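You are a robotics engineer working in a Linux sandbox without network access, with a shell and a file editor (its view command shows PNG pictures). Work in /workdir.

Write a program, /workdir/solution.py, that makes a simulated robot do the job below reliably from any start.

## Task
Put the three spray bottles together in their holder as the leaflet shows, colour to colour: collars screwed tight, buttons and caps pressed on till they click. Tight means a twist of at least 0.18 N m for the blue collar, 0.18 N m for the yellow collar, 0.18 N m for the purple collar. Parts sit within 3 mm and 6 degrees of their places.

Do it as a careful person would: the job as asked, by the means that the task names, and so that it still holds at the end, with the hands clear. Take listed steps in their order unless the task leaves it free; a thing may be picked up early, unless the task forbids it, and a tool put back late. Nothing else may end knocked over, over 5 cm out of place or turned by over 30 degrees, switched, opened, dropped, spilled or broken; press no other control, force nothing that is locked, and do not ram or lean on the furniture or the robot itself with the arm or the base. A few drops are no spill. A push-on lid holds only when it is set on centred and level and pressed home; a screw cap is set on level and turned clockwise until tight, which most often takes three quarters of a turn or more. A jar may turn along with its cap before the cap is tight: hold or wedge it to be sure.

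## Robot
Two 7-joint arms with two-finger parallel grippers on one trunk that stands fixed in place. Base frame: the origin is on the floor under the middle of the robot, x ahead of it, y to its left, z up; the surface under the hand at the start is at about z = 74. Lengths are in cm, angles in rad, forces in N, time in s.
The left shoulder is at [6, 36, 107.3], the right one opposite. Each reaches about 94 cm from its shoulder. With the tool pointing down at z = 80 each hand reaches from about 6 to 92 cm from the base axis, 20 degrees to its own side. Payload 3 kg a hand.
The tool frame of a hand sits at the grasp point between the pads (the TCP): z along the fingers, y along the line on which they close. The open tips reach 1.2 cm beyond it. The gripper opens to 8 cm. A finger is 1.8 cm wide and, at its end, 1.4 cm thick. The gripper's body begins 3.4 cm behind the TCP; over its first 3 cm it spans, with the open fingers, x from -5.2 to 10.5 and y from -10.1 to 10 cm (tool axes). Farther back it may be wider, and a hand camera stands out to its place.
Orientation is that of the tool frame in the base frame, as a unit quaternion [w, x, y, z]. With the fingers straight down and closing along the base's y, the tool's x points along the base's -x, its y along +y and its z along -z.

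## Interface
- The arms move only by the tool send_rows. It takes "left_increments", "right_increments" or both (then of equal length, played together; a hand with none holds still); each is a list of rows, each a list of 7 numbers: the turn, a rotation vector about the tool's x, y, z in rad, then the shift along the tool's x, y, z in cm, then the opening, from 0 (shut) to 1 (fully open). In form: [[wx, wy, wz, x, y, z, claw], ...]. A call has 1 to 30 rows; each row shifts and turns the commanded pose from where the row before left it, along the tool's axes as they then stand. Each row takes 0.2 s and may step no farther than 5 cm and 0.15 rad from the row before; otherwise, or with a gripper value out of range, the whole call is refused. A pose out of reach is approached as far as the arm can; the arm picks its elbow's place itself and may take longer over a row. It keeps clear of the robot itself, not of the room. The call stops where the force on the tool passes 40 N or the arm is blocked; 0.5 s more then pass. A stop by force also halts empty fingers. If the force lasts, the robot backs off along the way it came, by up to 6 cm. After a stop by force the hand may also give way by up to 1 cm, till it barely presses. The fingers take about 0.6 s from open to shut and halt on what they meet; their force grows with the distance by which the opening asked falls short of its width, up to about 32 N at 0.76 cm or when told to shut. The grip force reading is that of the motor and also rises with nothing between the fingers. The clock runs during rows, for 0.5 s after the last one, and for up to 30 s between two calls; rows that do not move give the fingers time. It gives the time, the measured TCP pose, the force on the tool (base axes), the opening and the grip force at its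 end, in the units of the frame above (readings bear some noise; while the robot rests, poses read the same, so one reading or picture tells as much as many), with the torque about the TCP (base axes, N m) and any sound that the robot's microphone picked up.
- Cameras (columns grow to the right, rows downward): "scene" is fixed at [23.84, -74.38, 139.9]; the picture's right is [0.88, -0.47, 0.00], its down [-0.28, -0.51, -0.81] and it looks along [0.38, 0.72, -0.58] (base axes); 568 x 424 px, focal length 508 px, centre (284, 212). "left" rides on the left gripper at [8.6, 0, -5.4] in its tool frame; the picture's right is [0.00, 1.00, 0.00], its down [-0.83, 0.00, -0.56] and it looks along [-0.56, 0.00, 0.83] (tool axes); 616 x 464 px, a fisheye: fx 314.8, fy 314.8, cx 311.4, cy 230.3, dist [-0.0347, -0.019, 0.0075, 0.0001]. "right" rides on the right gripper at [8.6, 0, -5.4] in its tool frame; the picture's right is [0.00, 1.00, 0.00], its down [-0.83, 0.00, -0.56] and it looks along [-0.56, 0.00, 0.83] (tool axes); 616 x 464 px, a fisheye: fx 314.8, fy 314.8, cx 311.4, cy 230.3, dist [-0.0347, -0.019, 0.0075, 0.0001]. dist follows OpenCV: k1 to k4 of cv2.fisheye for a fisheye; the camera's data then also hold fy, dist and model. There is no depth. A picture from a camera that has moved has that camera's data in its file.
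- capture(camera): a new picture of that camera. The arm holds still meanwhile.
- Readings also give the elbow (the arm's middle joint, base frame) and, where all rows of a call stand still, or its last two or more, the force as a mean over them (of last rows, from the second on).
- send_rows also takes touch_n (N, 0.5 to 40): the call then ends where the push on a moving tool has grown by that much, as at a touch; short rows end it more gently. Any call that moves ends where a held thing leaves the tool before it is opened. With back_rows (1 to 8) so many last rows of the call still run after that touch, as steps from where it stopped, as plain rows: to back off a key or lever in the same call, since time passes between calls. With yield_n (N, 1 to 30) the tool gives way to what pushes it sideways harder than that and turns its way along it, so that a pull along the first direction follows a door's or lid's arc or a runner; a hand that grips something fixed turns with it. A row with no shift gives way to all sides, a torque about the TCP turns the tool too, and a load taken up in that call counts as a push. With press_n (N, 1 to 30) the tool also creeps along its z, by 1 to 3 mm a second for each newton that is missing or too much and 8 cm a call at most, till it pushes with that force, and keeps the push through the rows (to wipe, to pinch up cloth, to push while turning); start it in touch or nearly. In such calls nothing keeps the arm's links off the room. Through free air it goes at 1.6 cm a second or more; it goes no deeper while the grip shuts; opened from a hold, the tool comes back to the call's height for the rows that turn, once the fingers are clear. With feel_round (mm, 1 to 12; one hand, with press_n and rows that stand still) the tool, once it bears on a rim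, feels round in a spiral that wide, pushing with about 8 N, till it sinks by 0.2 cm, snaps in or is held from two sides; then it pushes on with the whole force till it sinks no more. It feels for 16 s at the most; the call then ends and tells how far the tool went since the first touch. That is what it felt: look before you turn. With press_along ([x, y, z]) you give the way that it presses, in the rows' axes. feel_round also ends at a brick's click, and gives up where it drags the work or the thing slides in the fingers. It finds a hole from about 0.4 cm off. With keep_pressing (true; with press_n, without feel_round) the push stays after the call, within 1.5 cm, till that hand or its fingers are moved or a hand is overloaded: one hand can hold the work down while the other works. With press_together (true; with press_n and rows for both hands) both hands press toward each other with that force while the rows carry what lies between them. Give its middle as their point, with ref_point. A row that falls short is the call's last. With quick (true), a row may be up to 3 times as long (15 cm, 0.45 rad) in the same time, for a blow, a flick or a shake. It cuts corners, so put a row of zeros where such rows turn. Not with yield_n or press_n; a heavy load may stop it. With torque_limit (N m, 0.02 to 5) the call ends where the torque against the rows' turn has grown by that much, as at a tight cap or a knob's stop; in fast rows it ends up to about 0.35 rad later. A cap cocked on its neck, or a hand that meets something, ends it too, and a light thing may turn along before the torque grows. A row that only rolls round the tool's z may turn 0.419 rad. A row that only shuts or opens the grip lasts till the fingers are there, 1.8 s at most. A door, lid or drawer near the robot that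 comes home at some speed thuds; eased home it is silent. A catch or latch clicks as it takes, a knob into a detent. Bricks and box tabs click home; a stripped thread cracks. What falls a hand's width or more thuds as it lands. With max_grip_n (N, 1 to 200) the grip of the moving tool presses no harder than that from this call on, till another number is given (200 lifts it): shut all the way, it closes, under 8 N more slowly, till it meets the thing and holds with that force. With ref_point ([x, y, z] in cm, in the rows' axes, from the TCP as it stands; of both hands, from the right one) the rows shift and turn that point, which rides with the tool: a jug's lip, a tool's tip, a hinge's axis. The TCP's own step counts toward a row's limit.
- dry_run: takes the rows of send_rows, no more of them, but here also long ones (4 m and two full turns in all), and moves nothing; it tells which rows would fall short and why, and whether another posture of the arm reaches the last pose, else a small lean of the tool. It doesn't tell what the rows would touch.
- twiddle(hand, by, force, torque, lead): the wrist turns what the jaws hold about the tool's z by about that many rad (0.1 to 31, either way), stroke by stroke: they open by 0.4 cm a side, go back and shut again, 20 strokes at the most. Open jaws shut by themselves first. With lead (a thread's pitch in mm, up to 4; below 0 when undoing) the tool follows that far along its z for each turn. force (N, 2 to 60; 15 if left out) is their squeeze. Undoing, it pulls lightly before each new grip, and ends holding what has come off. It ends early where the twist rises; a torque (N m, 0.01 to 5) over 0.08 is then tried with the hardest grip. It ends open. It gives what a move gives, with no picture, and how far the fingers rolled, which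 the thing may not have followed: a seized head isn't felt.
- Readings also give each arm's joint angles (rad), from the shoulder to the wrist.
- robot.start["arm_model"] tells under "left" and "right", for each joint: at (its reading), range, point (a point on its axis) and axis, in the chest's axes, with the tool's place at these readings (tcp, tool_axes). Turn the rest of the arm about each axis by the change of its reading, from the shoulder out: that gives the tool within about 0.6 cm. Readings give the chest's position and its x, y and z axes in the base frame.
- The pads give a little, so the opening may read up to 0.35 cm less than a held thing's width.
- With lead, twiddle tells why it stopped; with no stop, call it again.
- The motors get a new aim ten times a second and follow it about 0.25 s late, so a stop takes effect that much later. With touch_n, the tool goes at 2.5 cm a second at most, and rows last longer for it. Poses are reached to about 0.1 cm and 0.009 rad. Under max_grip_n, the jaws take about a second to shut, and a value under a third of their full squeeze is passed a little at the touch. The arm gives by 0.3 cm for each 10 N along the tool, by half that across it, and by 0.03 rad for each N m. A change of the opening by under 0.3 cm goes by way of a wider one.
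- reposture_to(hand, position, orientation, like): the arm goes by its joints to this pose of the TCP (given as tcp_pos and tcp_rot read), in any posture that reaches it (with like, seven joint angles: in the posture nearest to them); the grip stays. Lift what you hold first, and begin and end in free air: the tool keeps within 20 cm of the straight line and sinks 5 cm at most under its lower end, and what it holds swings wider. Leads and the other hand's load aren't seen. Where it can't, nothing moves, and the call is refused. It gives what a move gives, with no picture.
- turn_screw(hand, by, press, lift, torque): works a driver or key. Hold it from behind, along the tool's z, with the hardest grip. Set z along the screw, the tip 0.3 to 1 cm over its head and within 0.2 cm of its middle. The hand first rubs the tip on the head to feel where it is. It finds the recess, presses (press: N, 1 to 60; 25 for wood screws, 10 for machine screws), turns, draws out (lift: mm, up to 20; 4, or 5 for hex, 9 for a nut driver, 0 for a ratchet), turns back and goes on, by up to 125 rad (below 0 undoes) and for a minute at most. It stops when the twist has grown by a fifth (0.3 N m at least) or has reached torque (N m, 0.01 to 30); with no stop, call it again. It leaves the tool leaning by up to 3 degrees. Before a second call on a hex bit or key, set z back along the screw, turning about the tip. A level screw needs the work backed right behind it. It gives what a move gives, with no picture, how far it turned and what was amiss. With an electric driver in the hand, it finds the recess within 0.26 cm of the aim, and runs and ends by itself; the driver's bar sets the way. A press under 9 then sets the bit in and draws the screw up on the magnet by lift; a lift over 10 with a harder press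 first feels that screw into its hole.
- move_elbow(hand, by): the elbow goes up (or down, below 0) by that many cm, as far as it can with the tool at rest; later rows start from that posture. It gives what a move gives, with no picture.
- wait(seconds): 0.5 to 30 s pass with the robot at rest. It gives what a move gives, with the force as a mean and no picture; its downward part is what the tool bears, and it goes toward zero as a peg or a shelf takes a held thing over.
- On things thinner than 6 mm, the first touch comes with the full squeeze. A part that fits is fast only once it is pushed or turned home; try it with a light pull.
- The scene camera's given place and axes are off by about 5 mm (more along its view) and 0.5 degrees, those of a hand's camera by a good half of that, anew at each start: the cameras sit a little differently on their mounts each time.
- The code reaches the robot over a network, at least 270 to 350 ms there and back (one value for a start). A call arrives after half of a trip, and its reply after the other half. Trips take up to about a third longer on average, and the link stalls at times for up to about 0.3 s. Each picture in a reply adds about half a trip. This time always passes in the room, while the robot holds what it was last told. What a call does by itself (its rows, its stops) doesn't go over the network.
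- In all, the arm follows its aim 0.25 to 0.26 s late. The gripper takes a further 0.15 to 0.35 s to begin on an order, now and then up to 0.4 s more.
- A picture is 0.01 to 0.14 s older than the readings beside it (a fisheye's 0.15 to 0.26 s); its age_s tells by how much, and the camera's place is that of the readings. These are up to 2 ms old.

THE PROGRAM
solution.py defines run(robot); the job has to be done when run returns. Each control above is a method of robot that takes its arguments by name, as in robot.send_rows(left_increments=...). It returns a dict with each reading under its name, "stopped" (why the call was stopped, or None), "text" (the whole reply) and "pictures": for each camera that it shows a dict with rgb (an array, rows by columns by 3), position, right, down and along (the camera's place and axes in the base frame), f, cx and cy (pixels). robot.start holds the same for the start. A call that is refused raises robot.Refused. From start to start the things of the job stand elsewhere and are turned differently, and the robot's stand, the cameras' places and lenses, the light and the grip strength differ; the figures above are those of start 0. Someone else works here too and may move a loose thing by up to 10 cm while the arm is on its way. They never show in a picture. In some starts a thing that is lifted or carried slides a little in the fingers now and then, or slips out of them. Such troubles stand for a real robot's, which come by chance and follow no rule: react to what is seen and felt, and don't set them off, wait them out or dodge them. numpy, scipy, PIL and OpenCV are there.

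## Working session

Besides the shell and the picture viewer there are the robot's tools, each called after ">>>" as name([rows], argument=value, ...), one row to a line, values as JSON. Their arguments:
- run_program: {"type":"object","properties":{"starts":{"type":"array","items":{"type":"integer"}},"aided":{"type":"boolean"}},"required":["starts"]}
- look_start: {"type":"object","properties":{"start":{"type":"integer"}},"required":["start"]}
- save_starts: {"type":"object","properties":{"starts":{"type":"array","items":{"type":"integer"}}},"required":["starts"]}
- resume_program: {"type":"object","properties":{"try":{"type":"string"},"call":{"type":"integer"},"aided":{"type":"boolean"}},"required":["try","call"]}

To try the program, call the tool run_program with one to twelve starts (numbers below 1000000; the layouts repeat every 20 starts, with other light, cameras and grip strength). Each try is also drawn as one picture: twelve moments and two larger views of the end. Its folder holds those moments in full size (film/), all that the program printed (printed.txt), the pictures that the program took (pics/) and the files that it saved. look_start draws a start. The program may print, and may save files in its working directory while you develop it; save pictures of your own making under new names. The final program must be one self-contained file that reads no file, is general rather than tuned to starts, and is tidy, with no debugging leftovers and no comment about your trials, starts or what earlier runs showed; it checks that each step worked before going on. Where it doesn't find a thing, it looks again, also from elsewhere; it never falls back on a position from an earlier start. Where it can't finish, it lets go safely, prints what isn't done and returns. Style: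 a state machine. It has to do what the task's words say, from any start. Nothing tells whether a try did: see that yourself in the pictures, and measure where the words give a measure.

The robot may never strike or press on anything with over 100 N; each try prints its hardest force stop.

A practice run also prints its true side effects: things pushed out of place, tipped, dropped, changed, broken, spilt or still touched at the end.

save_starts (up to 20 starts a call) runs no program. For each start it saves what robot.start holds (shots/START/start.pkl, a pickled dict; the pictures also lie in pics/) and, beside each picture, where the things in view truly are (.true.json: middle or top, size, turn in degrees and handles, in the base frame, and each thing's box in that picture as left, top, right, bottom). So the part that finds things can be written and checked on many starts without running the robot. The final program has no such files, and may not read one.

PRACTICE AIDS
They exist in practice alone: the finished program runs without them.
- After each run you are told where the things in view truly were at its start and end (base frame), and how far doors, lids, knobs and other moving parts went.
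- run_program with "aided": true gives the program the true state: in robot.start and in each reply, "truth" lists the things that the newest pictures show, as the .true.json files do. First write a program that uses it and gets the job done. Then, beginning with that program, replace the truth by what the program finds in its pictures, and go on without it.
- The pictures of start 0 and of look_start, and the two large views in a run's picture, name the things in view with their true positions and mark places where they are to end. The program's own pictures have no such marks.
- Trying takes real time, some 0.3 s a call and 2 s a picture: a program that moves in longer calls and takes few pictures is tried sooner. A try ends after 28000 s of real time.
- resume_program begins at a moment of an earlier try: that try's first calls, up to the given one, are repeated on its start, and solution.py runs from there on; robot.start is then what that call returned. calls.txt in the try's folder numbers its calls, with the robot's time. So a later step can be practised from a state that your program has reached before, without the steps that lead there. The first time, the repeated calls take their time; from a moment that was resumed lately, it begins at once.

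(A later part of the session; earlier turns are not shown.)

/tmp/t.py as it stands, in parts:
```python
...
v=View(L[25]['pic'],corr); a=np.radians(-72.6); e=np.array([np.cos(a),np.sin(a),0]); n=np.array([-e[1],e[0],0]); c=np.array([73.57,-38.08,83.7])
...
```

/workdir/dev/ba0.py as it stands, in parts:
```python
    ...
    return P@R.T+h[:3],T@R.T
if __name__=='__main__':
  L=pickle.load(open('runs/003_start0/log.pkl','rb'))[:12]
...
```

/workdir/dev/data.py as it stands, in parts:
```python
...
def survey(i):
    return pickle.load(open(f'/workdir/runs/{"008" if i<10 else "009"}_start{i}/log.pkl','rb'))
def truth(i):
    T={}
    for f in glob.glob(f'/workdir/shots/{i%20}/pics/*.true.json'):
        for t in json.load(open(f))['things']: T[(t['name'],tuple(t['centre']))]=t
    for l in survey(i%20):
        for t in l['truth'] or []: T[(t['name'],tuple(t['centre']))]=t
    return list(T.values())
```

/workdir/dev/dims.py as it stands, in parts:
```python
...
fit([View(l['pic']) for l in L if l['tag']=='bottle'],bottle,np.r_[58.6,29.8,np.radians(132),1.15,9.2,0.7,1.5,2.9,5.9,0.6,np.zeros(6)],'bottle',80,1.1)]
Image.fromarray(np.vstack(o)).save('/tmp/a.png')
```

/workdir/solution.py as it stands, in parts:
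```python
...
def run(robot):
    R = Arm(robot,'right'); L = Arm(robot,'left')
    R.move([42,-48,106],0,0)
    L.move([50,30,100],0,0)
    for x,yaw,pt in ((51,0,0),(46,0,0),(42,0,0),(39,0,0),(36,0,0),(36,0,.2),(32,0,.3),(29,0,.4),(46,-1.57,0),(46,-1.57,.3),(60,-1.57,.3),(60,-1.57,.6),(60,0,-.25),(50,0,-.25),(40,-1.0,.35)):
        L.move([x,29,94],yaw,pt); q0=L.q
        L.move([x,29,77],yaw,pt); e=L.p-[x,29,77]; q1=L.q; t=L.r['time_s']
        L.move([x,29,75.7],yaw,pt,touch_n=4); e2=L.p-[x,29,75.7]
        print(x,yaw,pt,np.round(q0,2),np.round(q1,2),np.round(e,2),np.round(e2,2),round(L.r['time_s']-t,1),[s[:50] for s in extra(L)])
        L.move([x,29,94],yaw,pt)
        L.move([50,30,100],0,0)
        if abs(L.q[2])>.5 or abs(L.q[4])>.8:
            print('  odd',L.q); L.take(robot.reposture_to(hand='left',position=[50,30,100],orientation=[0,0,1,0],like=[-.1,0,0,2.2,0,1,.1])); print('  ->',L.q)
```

```bash
mkdir -p /workdir/dev/src; cd /workdir/dev/src; cat > a_geometry.py <<'E'
"""Puts three spray bottles together in their holder, as the leaflet shows.

The hand cameras map the table and are calibrated on the holder. A state machine (class Job)
then takes the parts in the leaflet's order: bottles, pumps, collars, buttons, caps.
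Lengths are in cm, angles in rad, forces in N, torques in N m.
"""
import itertools
import math
from dataclasses import dataclass, field, replace
from enum import Enum, auto
from functools import cached_property

import cv2
import numpy as np
from scipy import ndimage
from scipy.spatial.transform import Rotation

TABLE = 74.0
UP = np.array([0.0, 0.0, 1.0])
COLOURS = ("blue", "yellow", "purple")


# ---------------------------------------------------------------- geometry

def turned(vector):
    return Rotation.from_rotvec(vector).as_matrix()


def spun(angle):
    return turned(angle * UP)


def heading(rot):
    return math.atan2(rot[1, 0], rot[0, 0])


def wrapped(angle, period=2 * math.pi):
    return (angle + period / 2) % period - period / 2


def unit(vectors):
    return vectors / (np.linalg.norm(vectors, axis=-1, keepdims=True) + 1e-12)


def lattice(*axes):
    return np.stack(np.meshgrid(*axes, indexing="ij"), axis=-1)


def spread(reach, step):
    count = int(round(reach / step))
    return step * np.arange(-count, count + 1)


def line(start, end, count):
    """Points along a straight edge, each followed by the edge's direction."""
    start, end = np.array(start, float), np.array(end, float)
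    points = start + np.linspace(0.1, 0.9, count)[:, None] * (end - start)
    return np.hstack([points, np.tile(unit(end - start), (count, 1))])


def circle(radius, height):
    """Points along a level circle, each followed by the circle's direction."""
    angles = np.linspace(0, 2 * math.pi, max(12, int(24 * radius)), endpoint=False)
    cos, sin, one = np.cos(angles), np.sin(angles), np.ones_like(angles)
    return np.column_stack([radius * cos, radius * sin, height * one, -sin, cos, 0 * one])


def grazing(eye, radius):
    """The two bearings at which an upright cylinder is grazed by the sight from eye."""
    half = math.acos(min(1.0, radius / max(math.hypot(eye[0], eye[1]), 1e-6)))
    return [math.atan2(eye[1], eye[0]) + sign * half for sign in (-1, 1)]


def placed(edges, pos, rot):
    return np.hstack([edges[:, :3] @ rot.T + pos, edges[:, 3:] @ rot.T])


@dataclass(eq=False)
class Box:
    """A box whose edges along its own z may be rounded."""
    centre: np.ndarray
    rot: np.ndarray
    half: np.ndarray
    rounding: float = 0.0

    @staticmethod
    def spanning(x, y, z, rounding=0.0):
        limits = np.array([x, y, z], float)
        return Box(limits.mean(1), np.eye(3), np.ptp(limits, axis=1) / 2, rounding)

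    def placed(self, pos, rot):
        return Box(pos + rot @ self.centre, rot @ self.rot, self.half, self.rounding)

    def gap(self, points):
        """Distance of the points from the box, below zero inside it."""
        beyond = np.abs((points - self.centre) @ self.rot) - self.half
        x, y, z = beyond[..., 0] + self.rounding, beyond[..., 1] + self.rounding, beyond[..., 2]
        side = np.hypot(x.clip(0), y.clip(0)) + np.maximum(x, y).clip(None, 0) - self.rounding
        return np.hypot(side.clip(0), z.clip(0)) + np.maximum(side, z).clip(None, 0)

    def covers(self, eye, points):
        origin = (eye - self.centre) @ self.rot
        rays = (points - eye) @ self.rot + 1e-9
        one, other = (-self.half - origin) / rays, (self.half - origin) / rays
        enter, leave = np.minimum(one, other).max(-1), np.maximum(one, other).min(-1)
        return (enter < leave) & (enter < 0.995) & (leave > 0)

    def skin(self, step):
        """Points all over the surface."""
        grid = lattice(*[np.linspace(-h, h, int(2 * h / step) + 2) for h in self.half])
        points = grid[(np.abs(grid) > self.half - 1e-6).any(-1)]
        core = np.clip(points[:, :2], self.rounding - self.half[:2], self.half[:2] - self.rounding)
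        corner = points[:, :2] - core
        length = np.linalg.norm(corner, axis=1, keepdims=True) + 1e-9
        points[:, :2] = core + corner * np.minimum(1, self.rounding / length)
        return points @ self.rot.T + self.centre


# ---------------------------------------------------------------- the things of the job

@dataclass(frozen=True)
class Shape:
    """A part standing upright; heights count from the face that it rests on."""
    tiers: tuple        # stacked cylinders: radius, bottom, top
    rims: tuple         # circles that show as edges: radius, height
    width: float        # between the fingers
    grip: float         # height of the grasp point
    seat: float         # height above the pocket's floor when it is home
    entry: float        # how much higher it stands when it first meets what takes it

    @property
    def bottom(self):
        return min(tier[1] for tier in self.tiers)

    @property
    def top(self):
        return max(tier[2] for tier in self.tiers)

    @property
    def radius(self):
        return max(tier[0] for tier in self.tiers)


SHAPES = {
    "bottle": Shape(((2.1, 0, 6.6), (1.14, 6.6, 9.2)), ((1.14, 9.2), (0.69, 9.2)),
                    width=4.2, grip=6.2, seat=0.0, entry=2.4),
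    "pump": Shape(((0.2, -8.2, -2.4), (0.57, -2.0, 0), (1.15, 0, 0.15), (0.63, 0.15, 1.73),
                   (0.22, 1.73, 2.55)), ((1.15, 0.15), (0.63, 1.73), (0.22, 2.55)),
                  width=1.26, grip=1.6, seat=9.2, entry=8.2),
    "collar": Shape(((1.74, 0, 1.5), (1.13, 1.5, 2.25)),
                    ((1.73, 0), (1.71, 1.64), (1.13, 2.25), (0.69, 2.25)),
                    width=3.45, grip=1.5, seat=8.0, entry=3.75),
    "button": Shape(((0.75, 0, 1.43),), ((0.75, 0), (0.75, 1.43)),
                    width=1.47, grip=1.4, seat=11.0, entry=0.8),
    "cap": Shape(((1.54, 0, 3.55),), ((1.54, 0), (1.48, 3.6)),
                 width=3.1, grip=2.6, seat=9.65, entry=2.8),
}
BOTTLE_CORNER = 0.65
LABEL_HALF, LABEL_BOTTOM, LABEL_TOP = 1.41, 3.2, 5.95


@dataclass(eq=False)
class Part:
    kind: str
    colour: str
    pos: np.ndarray
    rot: np.ndarray = field(default_factory=lambda: np.eye(3))

    def __str__(self):
        return self.kind if self.colour == "white" else f"{self.colour} {self.kind}"

    @property
    def shape(self):
        return SHAPES[self.kind]

    @property
    def tilt(self):
        return math.acos(min(1.0, max(-1.0, self.rot[2, 2])))

    def at(self, height):
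        return self.pos + height * self.rot[:, 2]

    def boxes(self):
        return [Box.spanning((-r, r), (-r, r), (bottom, top), BOTTLE_CORNER if r > 2 else r)
                .placed(self.pos, self.rot) for r, bottom, top in self.shape.tiers]

    def covers(self, eye, points, margin=0.06):
        start, ray = (points - self.pos) @ self.rot, (eye - points) @ self.rot + 1e-9
        nearest = -(start * ray)[..., :2].sum(-1) / (ray * ray)[..., :2].sum(-1)
        hidden = np.zeros(points.shape[:-1], bool)
        for radius, bottom, top in self.shape.tiers:
            one = (bottom - margin - start[..., 2]) / ray[..., 2]
            other = (top + margin - start[..., 2]) / ray[..., 2]
            enter, leave = np.minimum(one, other).clip(0), np.maximum(one, other).clip(None, 1)
            closest = start + np.clip(nearest, enter, leave)[..., None] * ray
            inside = np.hypot(closest[..., 0], closest[..., 1]) < radius + margin
            hidden |= (enter < leave) & inside
        if self.kind == "bottle" and margin > 0:
            hidden |= self.boxes()[0].covers(eye, points)
        return hidden

    def outline(self, eye):
        """The edges that the part shows to an eye."""
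        local = (eye - self.pos) @ self.rot
        edges = [circle(*rim) for rim in self.shape.rims]
        if self.kind == "bottle":
            edges += self._flat_sides(local)
        else:
            for radius, bottom, top in self.shape.tiers:
                for bearing in grazing(local, radius) if top - bottom > 0.5 else ():
                    x, y = radius * math.cos(bearing), radius * math.sin(bearing)
                    edges.append(line((x, y, bottom), (x, y, top), 3 + int(2 * (top - bottom))))
        edges = placed(np.vstack(edges), self.pos, self.rot)
        return edges[~self.covers(eye, edges[:, :3], -0.03)]

    def _flat_sides(self, eye):
        face, _, shoulder = self.shape.tiers[0]
        core = face - BOTTLE_CORNER
        label = [(face, -LABEL_HALF, LABEL_BOTTOM), (face, LABEL_HALF, LABEL_BOTTOM),
                 (face, LABEL_HALF, LABEL_TOP), (face, -LABEL_HALF, LABEL_TOP)]
        edges = []
        for quarter in range(4):
            rot = spun(quarter * math.pi / 2)
            local, side = eye @ rot, []
            if local[0] - face > 0.2 * np.linalg.norm(local):
                side += [line(label[i - 1], label[i], 6) for i in range(4)]
                side.append(line((face, -core, 0), (face, core, 0), 6))
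            for bearing in grazing(local - core, BOTTLE_CORNER):
                if bearing % (2 * math.pi) < math.pi / 2:
                    x, y = core + BOTTLE_CORNER * np.array([math.cos(bearing), math.sin(bearing)])
                    side.append(line((x, y, 0), (x, y, shoulder), 14))
            edges += [placed(edge, 0.0, rot) for edge in side]
        return edges


@dataclass(eq=False)
class Holder:
    """Its origin is the middle of its top; x points away from the coloured strips."""
    pos: np.ndarray
    rot: np.ndarray
    HEIGHT, FLOOR, POCKET, STRIP = 3.19, 0.8, 2.17, (-3.6, -2.5, 3.0)
    SPACING = {"blue": 8.5, "yellow": 0.0, "purple": -8.5}

    def pocket(self, colour):
        return self.pos + self.rot @ [0, self.SPACING[colour], self.FLOOR - self.HEIGHT]

    def boxes(self):
        return [Box.spanning((-3.75, 3.75), (-13, 13), (-self.HEIGHT, 0)).placed(self.pos, self.rot),
                Box.spanning((-1.2, 1.2), (-15.2, 15.2), (-self.HEIGHT, 0.5 - self.HEIGHT))
                .placed(self.pos, self.rot)]

    def covers(self, eye, points):
        return self.boxes()[0].covers(eye, points)

    def outline(self, eye):
        half, (front, back, end), edges = self.POCKET, self.STRIP, []
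        for y in self.SPACING.values():
            rim = [(-half, y - half, 0), (half, y - half, 0), (half, y + half, 0), (-half, y + half, 0)]
            edges += [line(rim[i - 1], rim[i], 8) for i in range(4)]
            edges.append(line((back, y - end, 0), (back, y + end, 0), 10))
            edges += [line((front, y + s * end, 0), (back, y + s * end, 0), 3) for s in (-1, 1)]
        return placed(np.vstack(edges), self.pos, self.rot)


@dataclass(eq=False)
class Stand:
    """The pumps' stand; its origin is the middle of its top, its slots lie along y."""
    pos: np.ndarray
    rot: np.ndarray
    HEIGHT, SLOTS = 9.7, (-5.5, 0.0, 5.5)

    def boxes(self):
        return [Box.spanning((-w, w), (-9.1, 9.1), (-self.HEIGHT, top)).placed(self.pos, self.rot)
                for w, top in ((2.85, 0), (4.1, 1.2 - self.HEIGHT))]

    def covers(self, eye, points):
        return self.boxes()[0].covers(eye, points)


@dataclass(eq=False)
class Leaflet:
    """Its origin is the middle of the edge that it stands on; it leans back along x."""
    pos: np.ndarray
    rot: np.ndarray
    HALF, LENGTH, LEAN = 21.0, 30.5, 0.5

    def boxes(self):
        sheet = Box.spanning((0, 14), (-self.HALF - 0.5, self.HALF + 0.5), (0, self.LENGTH))
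        return [sheet.placed(self.pos, self.rot @ turned([0, self.LEAN, 0]))]

    def covers(self, eye, points):
        return self.boxes()[0].covers(eye, points)


def finger_boxes(opening):
    """The fingers in the tool frame."""
    half = opening / 2
    return [Box.spanning((-x, x), (sign * half, sign * (half + thick)), z) for sign in (-1, 1)
            for x, thick, z in ((0.9, 1.4, (-0.6, 1.2)), (1.1, 2.6, (-3.4, -0.6)))]


PALM = [Box.spanning((-2.2, 2.2), (-10.2, 10.2), (-10.5, -3.4), 1.2),
        Box.spanning((-3.2, 3.2), (-5.0, 5.0), (-10.5, -4.0), 1.5)]
MOUNTS = [Box.spanning((-5.2, 0.0), (-2.5, 2.5), (-9.0, -4.2), 1.0),
          Box.spanning((7.2, 10.5), (-1.5, 1.5), (-7.5, -3.8)),
          Box.spanning((2.5, 8.0), (-0.8, 0.8), (-10.0, -5.5)),
          Box.spanning((-4.6, 4.6), (-4.6, 4.6), (-25.0, -10.0), 4.6),
          Box.spanning((-9.0, 9.0), (-9.0, 9.0), (-25.0, -11.0), 9.0)]
E
cat > b_vision.py <<'E'


# ---------------------------------------------------------------- pictures

class Camera:
    """A hand's camera: its stated seat on the tool, and what calibration adds to that."""

    def __init__(self, picture, tool_pos, tool_rot):
        self.seat_rot = tool_rot.T @ self.axes(picture)
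        self.seat_pos = tool_rot.T @ (np.array(picture["position"]) - tool_pos)
        self.correction = np.zeros(6)
        self.table_tint = np.zeros(3)

    @staticmethod
    def axes(picture):
        left, _, right = np.linalg.svd([picture[key] for key in ("right", "down", "along")])
        return (left @ right).T

    def learn_table(self, views):
        """The commonest tint on the table's plane is the table's; colours are judged against it."""
        points = lattice(np.arange(30.0, 70), np.arange(-40.0, 40), [TABLE]).reshape(-1, 3)
        tints = np.vstack([view.pick(view.tint, points[view.sees(points)]) for view in views])
        counts, *bins = np.histogram2d(*tints[:, :2].T, bins=200, range=[(-1, 1)] * 2)
        peak = np.unravel_index(ndimage.gaussian_filter(counts, 2).argmax(), counts.shape)
        near = np.hypot(*(tints[:, :2] - [bins[0][peak[0]], bins[1][peak[1]]]).T) < 0.05
        self.table_tint = np.median(tints[near], axis=0)


class View:
    """One picture of a hand's camera."""
    LABELS = ("other", "table", "white", "wood") + COLOURS

    def __init__(self, picture, camera, opening):
        self.camera, self.rgb = camera, np.asarray(picture["rgb"])
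        self.focal, self.lens = picture["f"], picture["dist"]
        self.middle = np.array([picture["cx"], picture["cy"]])
        self.stated_eye, self.stated_axes = np.array(picture["position"]), Camera.axes(picture)
        self.tool_rot = self.stated_axes @ camera.seat_rot.T
        self.tool_pos = self.stated_eye - self.tool_rot @ camera.seat_pos
        self.hand = [replace(box, half=box.half + 0.1).placed(self.tool_pos, self.tool_rot)
                     for box in finger_boxes(opening) + PALM]

    @property
    def eye(self):
        return self.stated_eye + self.stated_axes @ self.camera.correction[:3]

    @property
    def axes(self):
        return self.stated_axes @ turned(self.camera.correction[3:])

    def project(self, points):
        local = (points - self.eye) @ self.axes
        off_axis = np.hypot(local[..., 0], local[..., 1]) + 1e-12
        angle = np.arctan2(off_axis, local[..., 2])
        bent = angle * np.polyval([*self.lens[::-1], 1.0], np.minimum(angle * angle, 2.0))
        return self.middle + (self.focal * bent / off_axis)[..., None] * local[..., :2]

    def sees(self, points, blockers=()):
        spots = self.project(points)
        seen = ((spots > 6) & (spots < np.array(self.rgb.shape[1::-1]) - 7)).all(-1)
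        seen &= np.linalg.norm(spots - self.middle, axis=-1) < 0.96 * self.focal
        eye = self.eye
        for blocker in [*self.hand, *blockers]:
            seen[seen] = ~blocker.covers(eye, points[seen])
        return seen

    def pick(self, image, points):
        column, row = np.moveaxis(np.rint(self.project(points)).astype(int), -1, 0)
        return image[row.clip(0, image.shape[0] - 1), column.clip(0, image.shape[1] - 1)]

    @cached_property
    def smooth(self):
        return cv2.GaussianBlur(self.rgb.astype(np.float32), (0, 0), 0.6)

    @cached_property
    def tint(self):
        """Logarithms of red over green, blue over green, and green."""
        red, green, blue = np.moveaxis(np.log(cv2.GaussianBlur(self.smooth, (0, 0), 0.6) + 4), -1, 0)
        return np.dstack([red - green, blue - green, green])

    @cached_property
    def labels(self):
        red, blue, light = np.moveaxis(self.tint - self.camera.table_tint, -1, 0)
        strength = np.hypot(red - 0.09, blue - 0.09)
        hue = np.degrees(np.arctan2(blue - 0.09, red - 0.09))
        tests = [np.hypot(red, 0.6 * blue) < 0.045,
                 (strength < 0.13) & (red > 0.03) & (light > -0.8),
                 (strength > 0.16) & (hue > -67) & (hue < -35),
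                 (strength > 0.12) & (hue > 100),
                 (strength > 0.22) & (hue > -100) & (hue <= -67),
                 (strength > 0.12) & (hue > 45) & (hue <= 100)]
        return np.select(tests, range(1, len(self.LABELS))).astype(np.uint8)

    def shows(self, points, label):
        return self.pick(self.labels, points) == self.LABELS.index(label)

    @cached_property
    def grain(self):
        """The way that edges run at each pixel, as a doubled angle that saturates with contrast."""
        image = cv2.GaussianBlur(self.smooth, (0, 0), 0.8)
        across, down = (cv2.Sobel(image, -1, dx, 1 - dx, scale=0.125) for dx in (1, 0))
        xx, yy, xy = (across * across).sum(2), (down * down).sum(2), (across * down).sum(2)
        doubled = np.dstack([xx - yy, 2 * xy]) / (xx + yy + 9.0)[..., None]
        return cv2.GaussianBlur(doubled, (0, 0), 0.8)

    def normals(self, edges):
        along = unit(self.project(edges[:, :3] + 0.01 * edges[:, 3:]) - self.project(edges[:, :3]))
        return np.column_stack([-along[:, 1], along[:, 0]])

    def agreement(self, edges, shifts):
        """How well the picture's edges run along the given ones, for each shift of these."""
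        x, y = self.normals(edges).T
        grain = self.pick(self.grain, edges[None, :, :3] + shifts[:, None])
        return (grain[..., 0] * (x * x - y * y) + grain[..., 1] * 2 * x * y).sum(1)

    def misses(self, edges, reach):
        """How many pixels beside each given edge point the picture has an edge (nan: none)."""
        normals, steps = self.normals(edges), np.arange(-reach - 1, reach + 1.1, 0.5)
        paths = self.project(edges[:, :3])[:, None] + steps[None, :, None] * normals[:, None]
        along = (normals[:, ::-1] * [1, -1])[:, None]
        profile = sum(cv2.remap(self.smooth, (paths + k * along).astype(np.float32), None,
                                cv2.INTER_CUBIC, borderMode=cv2.BORDER_REPLICATE) for k in (-1, 0, 1))
        slope = np.linalg.norm(profile[:, 2:] - profile[:, :-2], axis=2) / 3
        before, here, after, steps = slope[:, :-2], slope[:, 1:-1], slope[:, 2:], steps[2:-2]
        peaks = here * (here >= np.maximum(before, after)) * np.exp(-0.5 * (steps / reach) ** 2)
        best = np.arange(len(edges)), peaks.argmax(1)
        bend = np.minimum(before[best] - 2 * here[best] + after[best], -1e-6)
        return np.where(peaks[best] > 3, steps[best[1]] + (before[best] - after[best]) / bend / 4, np.nan)

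    def slopes(self, edges):
        """Pixels that each edge point moves across its edge for a shift of 1 cm along each axis."""
        points, normals = edges[:, :3], self.normals(edges)
        moved = self.project(points[None] + 0.01 * np.eye(3)[:, None]) - self.project(points)
        return 100 * (moved * normals).sum(-1).T

    def edges_of(self, things, blockers=()):
        """The edges of things that this picture should show."""
        edges = [thing.outline(self.eye) for thing in things]
        return np.vstack([own[self.sees(own[:, :3], [*blockers, *(t for t in things if t is not thing)])]
                          for thing, own in zip(things, edges)])


# ---------------------------------------------------------------- fitting models to pictures

def robust_step(slopes, misses, drift, leeway):
    """The least-squares step that discounts stray edges and keeps drift within its leeway."""
    found = np.isfinite(misses)
    slopes, misses = slopes[found], misses[found]
    stiffness, step = 1 / np.maximum(leeway, 1e-5) ** 2, np.zeros(len(drift))
    for width in (3.0, 1.5, 0.8, 0.5, 0.5):
        weighted = slopes.T / (1 + ((misses - slopes @ step) / width) ** 2)
        step = np.linalg.solve(weighted @ slopes + np.diag(stiffness), weighted @ misses - stiffness * drift)
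    return step


def moved(things, motion):
    """Things shifted, and turned about the first one's origin, as one body."""
    pivot, rot = things[0].pos, turned(motion[3:])
    return [replace(t, pos=pivot + motion[:3] + rot @ (t.pos - pivot), rot=rot @ t.rot) for t in things]


def fit(views, things, leeway, blockers=(), axes=np.eye(3), drift=None):
    """Moves things as one body onto the pictures' edges.

    leeway holds the expected error along and about the given axes. Returns the moved things and
    the share of their edge points that the pictures bear out.
    """
    drift = np.zeros(6) if drift is None else drift
    for reach in (3.5, 2.5, 2.0, 2.0):
        slopes, misses = [], []
        for view in views:
            edges = view.edges_of(things, blockers)
            if len(edges):
                slope = view.slopes(edges)
                slopes.append(np.hstack([slope @ axes, np.cross(edges[:, :3] - things[0].pos, slope) @ axes]))
                misses.append(view.misses(edges, reach))
        if sum(map(len, misses)) < 12:
            return things, 0.0
        slopes, misses = np.vstack(slopes), np.concatenate(misses)
        step = robust_step(slopes, misses, drift, np.array(leeway))
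        things, drift = moved(things, np.r_[axes @ step[:3], axes @ step[3:]]), drift + step
    return things, float(np.mean(np.abs(misses - slopes @ step) < 1.0))


def best_shift(views, things, shifts, blockers=()):
    """The shift at which things agree best with the pictures' edges, and that agreement."""
    total, count = np.zeros(len(shifts)), 0
    for view in views:
        edges = view.edges_of(things, blockers)
        if len(edges):
            total, count = total + view.agreement(edges, shifts), count + len(edges)
    return shifts[total.argmax()], total.max() / max(count, 12)


def locate(views, things, reach, blockers=(), spins=(0.0,)):
    """Searches round things for them, on their level, and fits them there."""
    step = 2.0 * min(np.linalg.norm(view.eye - things[0].pos) / view.focal for view in views)
    shifts = lattice(spread(reach, step), spread(reach, step), [0.0]).reshape(-1, 3)
    guesses = [moved(things, np.r_[0, 0, 0, spin * UP]) for spin in spins]
    trials = [(*best_shift(views, guess, shifts, blockers), guess) for guess in guesses]
    shift, _, guess = max(trials, key=lambda trial: trial[1])
    leeway = (0.3, 0.3, 0, 0, 0, 0.1 if len(spins) > 1 else 0)
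    return fit(views, moved(guess, np.r_[shift, 0, 0, 0]), leeway, blockers)


def calibrate(camera, views, holder):
    """Finds the camera's true seat and the holder's place from pictures of the holder.

    Returns the holder and the share of its edge points that the pictures bear out.
    """
    leeway, drift = np.array([0.4, 0.4, 0.6, 0.01, 0.01, 0.01, 2.0, 2.0, 0.1]), np.zeros(9)
    drift[:6] = camera.correction
    sightings = []
    for view in views:
        rough, _ = locate([view], [holder], 1.2, spins=spread(0.04, 0.02))
        (exact,), support = fit([view], rough, (0.5, 0.5, 0.8, 0.01, 0.01, 0.03))
        if support > 0.5 and len(view.edges_of([exact])) > 70:
            sightings.append((view, exact))
    if len(sightings) < 2:
        return holder, 0.0
    for round_ in range(6):
        slopes, misses = [], []
        for view, exact in sightings:
            seen = view.sees(exact.outline(view.eye)[:, :3])
            edges = holder.outline(view.eye)[seen]
            if round_ == 0:
                offsets = view.project(exact.outline(view.eye)[seen, :3]) - view.project(edges[:, :3])
                misses.append((offsets * view.normals(edges)).sum(1))
            else:
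                misses.append(view.misses(edges, 2.0))
            slope, points = view.slopes(edges), edges[:, :3]
            slopes.append(np.hstack([-slope @ view.axes, -np.cross(points - view.eye, slope) @ view.axes,
                                     slope[:, :2], np.cross(points - holder.pos, slope)[:, 2:]]))
        slopes, misses = np.vstack(slopes), np.concatenate(misses)
        step = robust_step(slopes, misses, drift, leeway)
        drift += step
        camera.correction = drift[:6].copy()
        holder, = moved([holder], np.r_[step[6:8], 0, 0, 0, step[8]])
    return holder, float(np.mean(np.abs(misses - slopes @ step) < 1.0))


# ---------------------------------------------------------------- finding things by colour

CELL = 0.5
WORKSPACE = lattice(np.arange(15, 105, CELL), np.arange(-70, 70, CELL), [0.0])[:, :, 0]


def share(views, points, label, blockers=()):
    """For each point, the share of the pictures that see it in which it has the label's colour."""
    hits, sights = np.zeros(points.shape[:-1]), np.zeros(points.shape[:-1])
    for view in views:
        seen = view.sees(points, blockers)
        hits, sights = hits + (seen & view.shows(points, label)), sights + seen
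    return hits / np.maximum(sights, 1)


def best_pattern(maps, anchors, angles):
    """The pose at which patterns of points best match their maps of the workspace.

    maps pairs each map with its pattern; the weakest match counts. Returns x, y, angle, score.
    """
    best = (0.0, 0.0, 0.0, 0.0)
    places = WORKSPACE[anchors][:, :2]
    for angle in angles if len(places) else ():
        scores = []
        for image, pattern in maps:
            points = places[:, None] + np.array(pattern, float) @ spun(angle)[:2, :2].T
            cells = np.moveaxis((points - WORKSPACE[0, 0, :2]) / CELL, -1, 0)
            scores.append(ndimage.map_coordinates(image, cells, order=1).mean(1))
        scores = np.prod(scores, axis=0) ** (1 / len(maps))
        if scores.max() > best[3]:
            best = (*places[scores.argmax()], angle, scores.max())
    return best


def find_holder(views):
    top = WORKSPACE + (TABLE + Holder.HEIGHT) * UP
    strip = np.mean(Holder.STRIP[:2])
    maps = [(share(views, top, colour), [(0, y + along) for along in spread(2.6, 0.65)])
            for colour, y in Holder.SPACING.items()]
    wood = [(x - strip, y) for x in (-1.5, 0, 1.5, 3) for y in (-12, -5.5, -4.2, -3, 3, 4.2, 5.5, 12)]
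    maps.append((share(views, top, "wood"), wood))
    x, y, angle, score = best_pattern(maps, maps[1][0] > 0.3, spread(math.pi, 0.035))
    pos = np.array([x, y, TABLE + Holder.HEIGHT]) - spun(angle) @ [strip, 0, 0]
    return Holder(pos, spun(angle)) if score > 0.4 else None


def find_stand(views, slots):
    """Finds the stand by its wooden top and the white pumps in the given slots."""
    top = WORKSPACE + (TABLE + Stand.HEIGHT) * UP
    wood = share(views, top, "wood")
    board = [(x, y) for x in (-2.1, 2.1) for y in spread(8.2, 2.05)]
    board += [(x, y) for x in (-1, 0, 1) for y in (-8.2, -2.75, 2.75, 8.2)]
    pumps = [(x, slot + y) for slot in slots for x, y in itertools.product((-0.5, 0, 0.5), repeat=2)]
    maps = [(wood ** 2, board), (share(views, top + 0.3 * UP, "white"), pumps)]
    anchors = ndimage.uniform_filter(wood, 9) > 0.4
    x, y, angle, score = best_pattern(maps, anchors, spread(math.pi / 2, 0.035))
    return Stand(np.array([x, y, TABLE + Stand.HEIGHT]), spun(angle)) if score > 0.5 else None


def bare_table(views):
    """The cells of the workspace where some picture shows the table itself."""
    cells = WORKSPACE + TABLE * UP
    return ndimage.binary_opening(share(views, cells, "table") > 0.15, np.ones((2, 2)))


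def find_leaflet(views, bare):
    along = spread(Leaflet.HALF - 1, 2.0)
    front = [(x, y) for x in (-0.6, -1.5) for y in along]
    beside = [(x, y * (Leaflet.HALF + gap)) for x in (1, 3, 5) for y in (-1, 1) for gap in (0.6, 1.5)]
    sheet = [(x, y) for x in (0.6, 1.5, 5) for y in along]
    paper = share(views, WORKSPACE + TABLE * UP, "white")
    free = bare.astype(float)
    maps = [(free, front), (free, beside), (1 - free, sheet), (np.sqrt(paper), sheet)]
    anchors = ndimage.binary_dilation(bare) & (ndimage.maximum_filter(paper, 5) > 0.5)
    anchors &= ndimage.binary_dilation(~bare)
    x, y, angle, score = best_pattern(maps, anchors, spread(0.7, 0.025))
    return Leaflet(np.array([x, y, TABLE]), spun(angle)) if score > 0.6 else None


def colour_spots(views, kind, colour, cells, blockers, count):
    """The likeliest places on the table for a part, judged by colour alone."""
    shape = SHAPES[kind]
    core = cells + (TABLE + (0.85 if kind in ("bottle", "button") else 0.5) * shape.top) * UP
    inner = ndimage.gaussian_filter(share(views, core, colour, blockers), 0.35 * min(shape.radius, 1.5) / CELL)
    score = inner - 0.8 * ndimage.gaussian_filter(inner, 1.5 * shape.radius / CELL)
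    peaks = (score == ndimage.maximum_filter(score, 3)) & (score > 0.08)
    return (cells + TABLE * UP)[peaks][np.argsort(-score[peaks])[:count]]


def colour_match(views, part, blockers):
    """The share of the part's inside that shows in its colour."""
    radius, bottom, top = part.shape.tiers[-1] if part.kind != "collar" else part.shape.tiers[0]
    inside = np.vstack([circle(0.6 * radius, bottom + k * (top - bottom))[:, :3] for k in (0.4, 0.9)])
    points = inside @ part.rot.T + part.pos
    seen = [view.sees(points, blockers) for view in views]
    hits = sum((mask & view.shows(points, part.colour)).sum() for view, mask in zip(views, seen))
    return hits / max(sum(mask.sum() for mask in seen), 1)


def sight_part(views, guess, reach, blockers):
    """Looks for an upright part near a guess. Returns it with a score between 0 and 1."""
    views = [view for view in views if view.sees(guess.at(guess.shape.top)[None])[0]]
    if not views:
        return guess, 0.0
    spins = spread(math.pi / 4, math.pi / 20)[1:] if guess.kind == "bottle" else (0.0,)
    (part,), support = locate(views, [guess], reach, blockers, spins)
    return part, support * min(1.0, colour_match(views, part, blockers) / 0.6)


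def find_parts(views, kind, colour, blockers, cells=WORKSPACE):
    """All upright parts of a kind and colour on the table, each with its score, best first."""
    found = []
    for pos in colour_spots(views, kind, colour, cells, blockers, 12 if colour == "white" else 5):
        part, score = sight_part(views, Part(kind, colour, pos), 1.5 if kind == "bottle" else 1.0, blockers)
        found.append((part, score))
    found.sort(key=lambda item: -item[1])
    return [(part, score) for i, (part, score) in enumerate(found)
            if all(np.linalg.norm(part.pos - other.pos) > part.shape.radius for other, _ in found[:i])]
E
cd /workdir; cat > dev/build.sh <<'E'
#!/bin/bash
# build.sh [tail]  -> solution.py
cd /workdir; cat dev/src/[a-z]_*.py > dev/sol.py; cp dev/sol.py solution.py
for t in "$@"; do cat dev/$t.py >> solution.py; done
E
chmod +x dev/build.sh; dev/build.sh
cat > dev/t_survey.py <<'E'
import sys,time; sys.path.insert(0,'/workdir/dev')
from sol import *; from data import *
np.set_printoptions(precision=2,suppress=True,linewidth=200)
def load(i):
    L=survey(i); cams={}; V=[]
    for l in L:
        if l['cam'] not in cams: cams[l['cam']]=Camera(l['pic'],l['p'],l['R'])
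        V.append(View(l['pic'],cams[l['cam']],8.0))
    for c in cams.values(): c.learn_table([v for v in V if v.camera is c])
    return V,cams
if __name__=='__main__':
  for i in (map(int,sys.argv[1:]) if len(sys.argv)>1 else range(20)):
    t=time.time(); V,cams=load(i); T=truth(i)
    h=find_holder(V); s=f'{i} holder {h.pos[:2]} {heading(h.rot):.2f}'
    for c in cams.values():
        h,sup=calibrate(c,[v for v in V if v.camera is c],h); s+=f' {h.pos[:2]} {c.correction[:3]} {sup:.2f}'
    st=find_stand(V,Stand.SLOTS); ts=[t for t in T if t['name']=='pump stand'][0]
    bare=bare_table(V); lf=find_leaflet(V,bare)
    print(s,'stand',st and (st.pos[:2]-ts['centre'][:2],round(np.degrees(heading(st.rot))-90-ts['yaw'])),'leaf',lf and (lf.pos[:2],round(np.degrees(heading(lf.rot)))))
    B=[b for b in (h,st,lf) if b]; s='   '
    for kind in('bottle','collar','cap','button'):
        for col in COLOURS if kind!='button' else('white',):
            F=find_parts(V,kind,col,B); tt=np.array([t['centre'][:2] for t in T if t['name']==(f'{col} {kind}' if col!='white' else 'spray button')])
            e=[np.linalg.norm(tt-p.pos[:2],axis=1).min() for p,_ in F]
            good=[sc for (p,sc),x in zip(F,e) if x<.7]; bad=[sc for (p,sc),x in zip(F,e) if x>=.7]
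            s+=f"{kind[:2]}{col[0]} {min(good) if len(good)==len(tt) else -1:.2f}/{max(bad+[0]):.2f} ".replace('0.','.')
    print(s,f'{time.time()-t:.0f}s')
E
python3 dev/t_survey.py 0 3
```

```text
0 holder [58.55 -7.5 ] 0.00 [59.16 -7.25] [-0.01  0.35 -0.8 ] 0.95 [58.89 -7.15] [-0.   -0.02  0.03] 0.94 stand (array([ 0.4, -0.4]), 1) leaf (array([84.5, -8.5]), 6)
   bob .74/.36 boy .69/.46 bop .83/.17 cob .73/.43 coy .75/.42 cop .65/.46 cab .79/.48 cay .85/.43 cap .86/.44 buw .69/.60  18s
3 holder [ 43.55 -11.5 ] 0.00 [ 44.01 -11.9 ] [0.05 0.17 0.57] 0.97 [ 43.84 -11.72] [-0.02  0.04 -0.3 ] 0.95 stand (array([0.4, 0.1]), -1) leaf (array([ 69., -19.]), 3)
   bob .75/.38 boy .77/.38 bop .77/.11 cob .89/.43 coy .84/.45 cop .88/.43 cab .84/.51 cay .93/.45 cap .88/.51 buw .83/.62  17s
```

```bash
cd /workdir; (python3 dev/t_survey.py 1 2 4 5 6 7 8 9 10 > /tmp/o1 2>&1 &) ; OMP_NUM_THREADS=1 python3 dev/t_survey.py 11 12 13 14 15 16 17 18 19 > /tmp/o2 2>&1; sleep 8; cat /tmp/o1 /tmp/o2 | sed 's/array//g'
```

```text
1 holder [43.55 -7.  ] 0.00 [44.14 -7.03] [ 0.01 -0.   -0.62] 0.96 [43.71 -7.05] [ 0.    0.05 -0.25] 0.93 stand (([ 0.5, -0.1]), 0) leaf (([ 64.5, -11.5]), 4)
   bob .67/.39 boy .70/.38 bop .71/.18 cob .62/.42 coy .65/.38 cop .76/.40 cab .76/.44 cay .62/.47 cap .59/.44 buw .67/.69  17s
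2 holder [44.05 -7.  ] 0.00 [44.06 -6.93] [0.01 0.13 0.14] 0.95 [44.37 -6.88] [-0.    0.16 -0.15] 0.96 stand (([0.4, 0.2]), 1) leaf (([ 67., -11.]), -10)
   bob .64/.39 boy .65/.43 bop .82/.07 cob .64/.43 coy .61/.43 cop -1.00/.70 cab .67/.45 cay .86/.49 cap .73/.43 buw .71/.68  18s
4 holder [ 54.05 -12.  ] 0.00 [ 54.03 -11.89] [-0.    0.03 -0.16] 0.96 [ 54.08 -12.04] [0.02 0.26 0.06] 0.95 stand (([0.4, 0.1]), -1) leaf (([79. , -6.5]), 4)
   bob .76/.31 boy .77/.40 bop .81/.22 cob .89/.39 coy .83/.42 cop .81/.45 cab .93/.53 cay .93/.54 cap .96/.47 buw .87/.56  18s
5 holder [ 48.55 -12.5 ] 0.00 [ 49.   -12.28] [-0.01  0.29 -0.28] 0.94 [ 48.98 -12.18] [0.01 0.48 0.23] 0.95 stand (([ 0.3, -0.1]), 0) leaf (([ 72.5, -17.5]), 1)
   bob .89/.35 boy .84/.39 bop .81/.03 cob .86/.40 coy .81/.47 cop .88/.38 cab .90/.45 cay .89/.47 cap .94/.50 buw .79/.70  16s
6 holder [ 54.05 -12.  ] 0.00 [ 53.98 -11.92] [-0.02 -0.05  0.32] 0.97 [ 54.24 -12.3 ] [0.02 0.24 0.22] 0.95 stand (([0.1, 0. ]), 1) leaf (([74.5,  1.5]), -7)
   bob .63/.30 boy .81/.42 bop .76/.13 cob .73/.38 coy .66/.36 cop .71/.44 cab .93/.45 cay .74/.50 cap .78/.56 buw .62/.54  18s
7 holder [ 43.55 -12.  ] 0.00 [ 43.81 -12.24] [0.03 0.22 0.84] 0.99 [ 43.8 -12.2] [ 0.    0.06 -0.49] 0.92 stand (([-0.1, -0.2]), -2) leaf (([ 68., -16.]), 3)
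   bob .80/.42 boy .83/.31 bop .79/.10 cob .89/.45 coy .87/.45 cop .89/.39 cab .96/.47 cay .91/.46 cap .94/.46 buw -1.00/.64  17s
8 holder [48.55 -2.  ] 0.00 [48.98 -1.79] [-0.02  0.04 -0.27] 0.96 [49.15 -2.13] [0.04 0.13 0.03] 0.95 stand (([0.1, 0. ]), 0) leaf (([72. , -4.5]), -3)
   bob .76/.35 boy .59/.40 bop .74/.09 cob .64/.38 coy .62/.39 cop .68/.37 cab .70/.55 cay .81/.55 cap .72/.51 buw .65/.43  16s
9 holder [44.05  3.  ] 0.00 [43.97  2.99] [ 0.   -0.02  0.22] 0.95 [43.84  2.79] [ 0.    0.07 -0.61] 0.96 stand (([ 0.1, -0.2]), -1) leaf (([67.5,  3. ]), 6)
   bob .77/.41 boy .73/.43 bop .73/.27 cob .84/.40 coy .88/.47 cop .86/.39 cab .81/.53 cay .84/.48 cap .79/.54 buw .81/.54  12s
10 holder [49.05 -2.  ] 0.00 [48.96 -1.94] [ 0.02 -0.01  0.05] 0.97 [49.22 -2.05] [ 0.03 -0.09 -0.27] 0.97 stand (([ 0.1, -0.2]), -1) leaf (([66.5,  0.5]), -6)
   bob .62/.37 boy .71/.33 bop .86/.12 cob .71/.42 coy .76/.38 cop .82/.40 cab .72/.47 cay .81/.53 cap .87/.51 buw .71/.58  12s
11 holder [48.55 -2.5 ] 0.00 [48.87 -2.32] [-0.01  0.05 -0.72] 0.95 [49.   -2.03] [-0.01  0.41 -0.5 ] 0.97 stand (([ 0.2, -0.6]), 1) leaf (([73.5, -4.5]), 3)
   bob .85/.32 boy .83/.43 bop .71/.19 cob .78/.44 coy .82/.44 cop .84/.42 cab .79/.41 cay .72/.50 cap .89/.46 buw .75/.54  16s
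12 holder [48.55 -7.  ] 0.00 [48.63 -7.07] [0.01 0.09 0.16] 0.96 [49.05 -7.1 ] [0.01 0.17 0.47] 0.97 stand (([-0.2,  0. ]), -1) leaf (([70. , -3.5]), 0)
   bob .71/.38 boy .54/.42 bop .74/.23 cob .70/.35 coy .75/.40 cop .73/.43 cab .67/.48 cay .79/.54 cap .70/.50 buw .66/.67  18s
13 holder [54.05 -7.  ] 0.00 [54.21 -6.86] [-0.01  0.08  0.58] 0.95 [54.32 -7.08] [0.01 0.16 0.21] 0.96 stand (([0.5, 0.3]), 0) leaf (([ 81.5, -13. ]), 0)
   bob .82/.29 boy .55/.37 bop .70/.19 cob .86/.39 coy .74/.53 cop .66/.44 cab .87/.52 cay .92/.48 cap .82/.50 buw .77/.59  17s
14 holder [43.55  3.  ] 0.00 [43.81  2.74] [ 0.01  0.03 -0.31] 0.96 [43.5   2.86] [-0.01 -0.02  0.27] 0.96 stand (([-0.3, -0.2]), 1) leaf (([69.5, 11. ]), -1)
   bob .74/.43 boy .70/.41 bop .69/.01 cob .67/.41 coy .74/.52 cop .62/.40 cab .76/.45 cay .75/.46 cap .58/.48 buw .64/.63  17s
15 holder [ 58.55 -12.  ] 0.00 [ 58.97 -12.17] [ 0.06  0.02 -0.19] 0.97 [ 59.07 -12.17] [-0.    0.27 -0.07] 0.93 stand (([ 0. , -0.3]), 0) leaf (([ 85. , -14.5]), -3)
   bob .80/.33 boy .79/.39 bop .81/.05 cob .88/.43 coy .85/.45 cop .88/.36 cab .96/.45 cay .88/.52 cap .92/.46 buw .81/.62  16s
16 holder [43.55  3.  ] 0.00 [43.87  2.8 ] [ 0.02  0.   -0.09] 0.95 [43.78  3.  ] [-0.01  0.07 -0.54] 0.96 stand (([ 0. , -0.1]), 0) leaf (([60.5, 16. ]), -11)
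   bob .84/.44 boy .80/.36 bop .83/.12 cob .88/.40 coy .88/.38 cop .86/.47 cab .94/.49 cay .90/.51 cap .93/.51 buw .81/.63  16s
17 holder [58.55 -2.  ] 0.00 [59.17 -1.95] [-0.03  0.17  0.35] 0.93 [59.06 -2.06] [ 0.01  0.12 -0.16] 0.95 stand (([0.1, 0.2]), 1) leaf (([ 83.5, -12.5]), 9)
   bob .84/.45 boy .82/.37 bop .74/.21 cob .80/.43 coy .86/.43 cop .86/.43 cab .95/.49 cay .91/.55 cap .90/.55 buw .84/.47  16s
18 holder [54.05  2.5 ] 0.00 [54.2   2.88] [-0.   0.2 -0.6] 0.95 [54.    2.69] [0.02 0.13 0.23] 0.95 stand (([ 0.4, -0.4]), 1) leaf (([78.5,  6. ]), 0)
   bob .89/.43 boy .94/.40 bop .80/.05 cob .71/.43 coy .76/.43 cop .75/.44 cab .74/.49 cay .79/.52 cap .78/.51 buw .69/.78  12s
19 holder [43.55 -2.  ] 0.00 [43.8  -2.07] [ 0.01 -0.05  0.31] 0.96 [44.08 -2.23] [ 0.01  0.15 -0.15] 0.96 stand (([ 0.2, -0.3]), 1) leaf (([68. , -3.5]), 0)
   bob .65/.37 boy .79/.46 bop .94/.06 cob .65/.40 coy .76/.36 cop .64/.43 cab .69/.46 cay .69/.45 cap .85/.51 buw .63/.81  12s
```

```bash
cd /workdir; cat > dev/t_bad.py <<'E'
from t_survey import *
from PIL import Image
def crop(v,things,size=40,out=160,blockers=(),gain=1.3):
    c=v.project(things[0].pos+0.5*things[0].shape.top*things[0].rot[:,2] if hasattr(things[0],'shape') else things[0].pos); s=out/(2*size)
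    M=np.array([[s,0,-(c[0]-size)*s],[0,s,-(c[1]-size)*s]])
    im=cv2.warpAffine(np.clip(v.rgb*gain,0,255).astype(np.uint8),M,(out,out),flags=cv2.INTER_CUBIC)
    for p in v.project(v.edges_of(things,blockers)[:,:3]): cv2.circle(im,tuple((M@np.r_[p,1]*16).astype(int).tolist()),12,(255,0,0),-1,cv2.LINE_AA,4)
    return im[::-1,::-1].copy()
def sheet(rows,path='/tmp/a.png'):
    w=max(sum(i.shape[1] for i in r) for r in rows)
    Image.fromarray(np.vstack([np.pad(np.hstack(r),((0,0),(0,w-sum(i.shape[1] for i in r)),(0,0))) for r in rows])).save(path)
if __name__=='__main__':
  rows=[]
  for i,kind,col in ((2,'collar','purple'),(7,'button','white'),(1,'button','white'),(12,'button','white'),(18,'button','white'),(19,'button','white')):
    V,cams=load(i); T=truth(i); h=find_holder(V)
    for c in cams.values(): h,sup=calibrate(c,[v for v in V if v.camera is c],h)
    B=[h,find_stand(V,Stand.SLOTS),find_leaflet(V,bare_table(V))]
    F=find_parts(V,kind,col,B); tt=np.array([t['centre'][:2] for t in T if t['name']==(f'{col} {kind}' if col!='white' else 'spray button')])
    print(i,tt.tolist(),[(p.pos[:2].round(1).tolist(),round(float(s),2)) for p,s in F[:6]])
    bad=[p for p,s in F if np.linalg.norm(tt-p.pos[:2],axis=1).min()>.7][0]
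    if i==7: bad=Part(kind,col,np.array([68,-47.7,74]))
    rows.append([crop(v,[bad],25,blockers=B) for v in V if v.sees(bad.at(1)[None])[0]])
  sheet(rows)
E
python3 dev/t_bad.py
```

```text
2 [[64.6, 20.9]] [([65.3, 21.0], 0.7), ([44.1, 37.4], 0.38), ([35.6, -7.1], 0.37), ([44.6, 42.7], 0.21), ([15.0, 8.0], 0.0)]
7 [[53.4, -14.8], [38.4, -18.6], [68.0, -47.7]] [([53.5, -15.1], 0.89), ([38.4, -18.8], 0.88), ([69.8, -36.5], 0.64), ([84.6, 6.2], 0.64), ([43.5, -26.5], 0.63), ([68.4, 0.5], 0.57)]
1 [[60.1, -35.5], [32.1, -24.8], [52.9, -23.5]] [([43.7, -21.4], 0.69), ([53.2, -23.5], 0.69), ([32.5, -24.8], 0.68), ([60.5, -35.5], 0.67), ([17.9, -49.1], 0.64), ([15.5, 38.7], 0.43)]
12 [[41.2, -17.9], [42.3, -43.8], [32.0, -31.6]] [([42.1, -43.9], 0.82), ([41.1, -17.9], 0.79), ([49.0, -21.3], 0.67), ([31.9, -31.7], 0.66), ([71.1, -24.3], 0.62), ([75.8, 17.6], 0.59)]
18 [[64.1, -14.2], [49.0, -37.8], [70.2, 0.7]] [([64.5, -14.4], 0.79), ([38.4, 67.6], 0.78), ([49.4, -38.0], 0.78), ([70.4, 0.5], 0.69), ([43.0, 66.6], 0.67), ([79.4, 26.2], 0.65)]
19 [[31.5, -35.6], [35.7, -34.5], [49.6, -9.2]] [([79.4, 17.6], 0.81), ([31.6, -35.7], 0.74), ([35.8, -34.5], 0.72), ([49.6, -9.3], 0.63), ([69.0, -23.1], 0.62), ([68.6, 15.6], 0.53)]
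```

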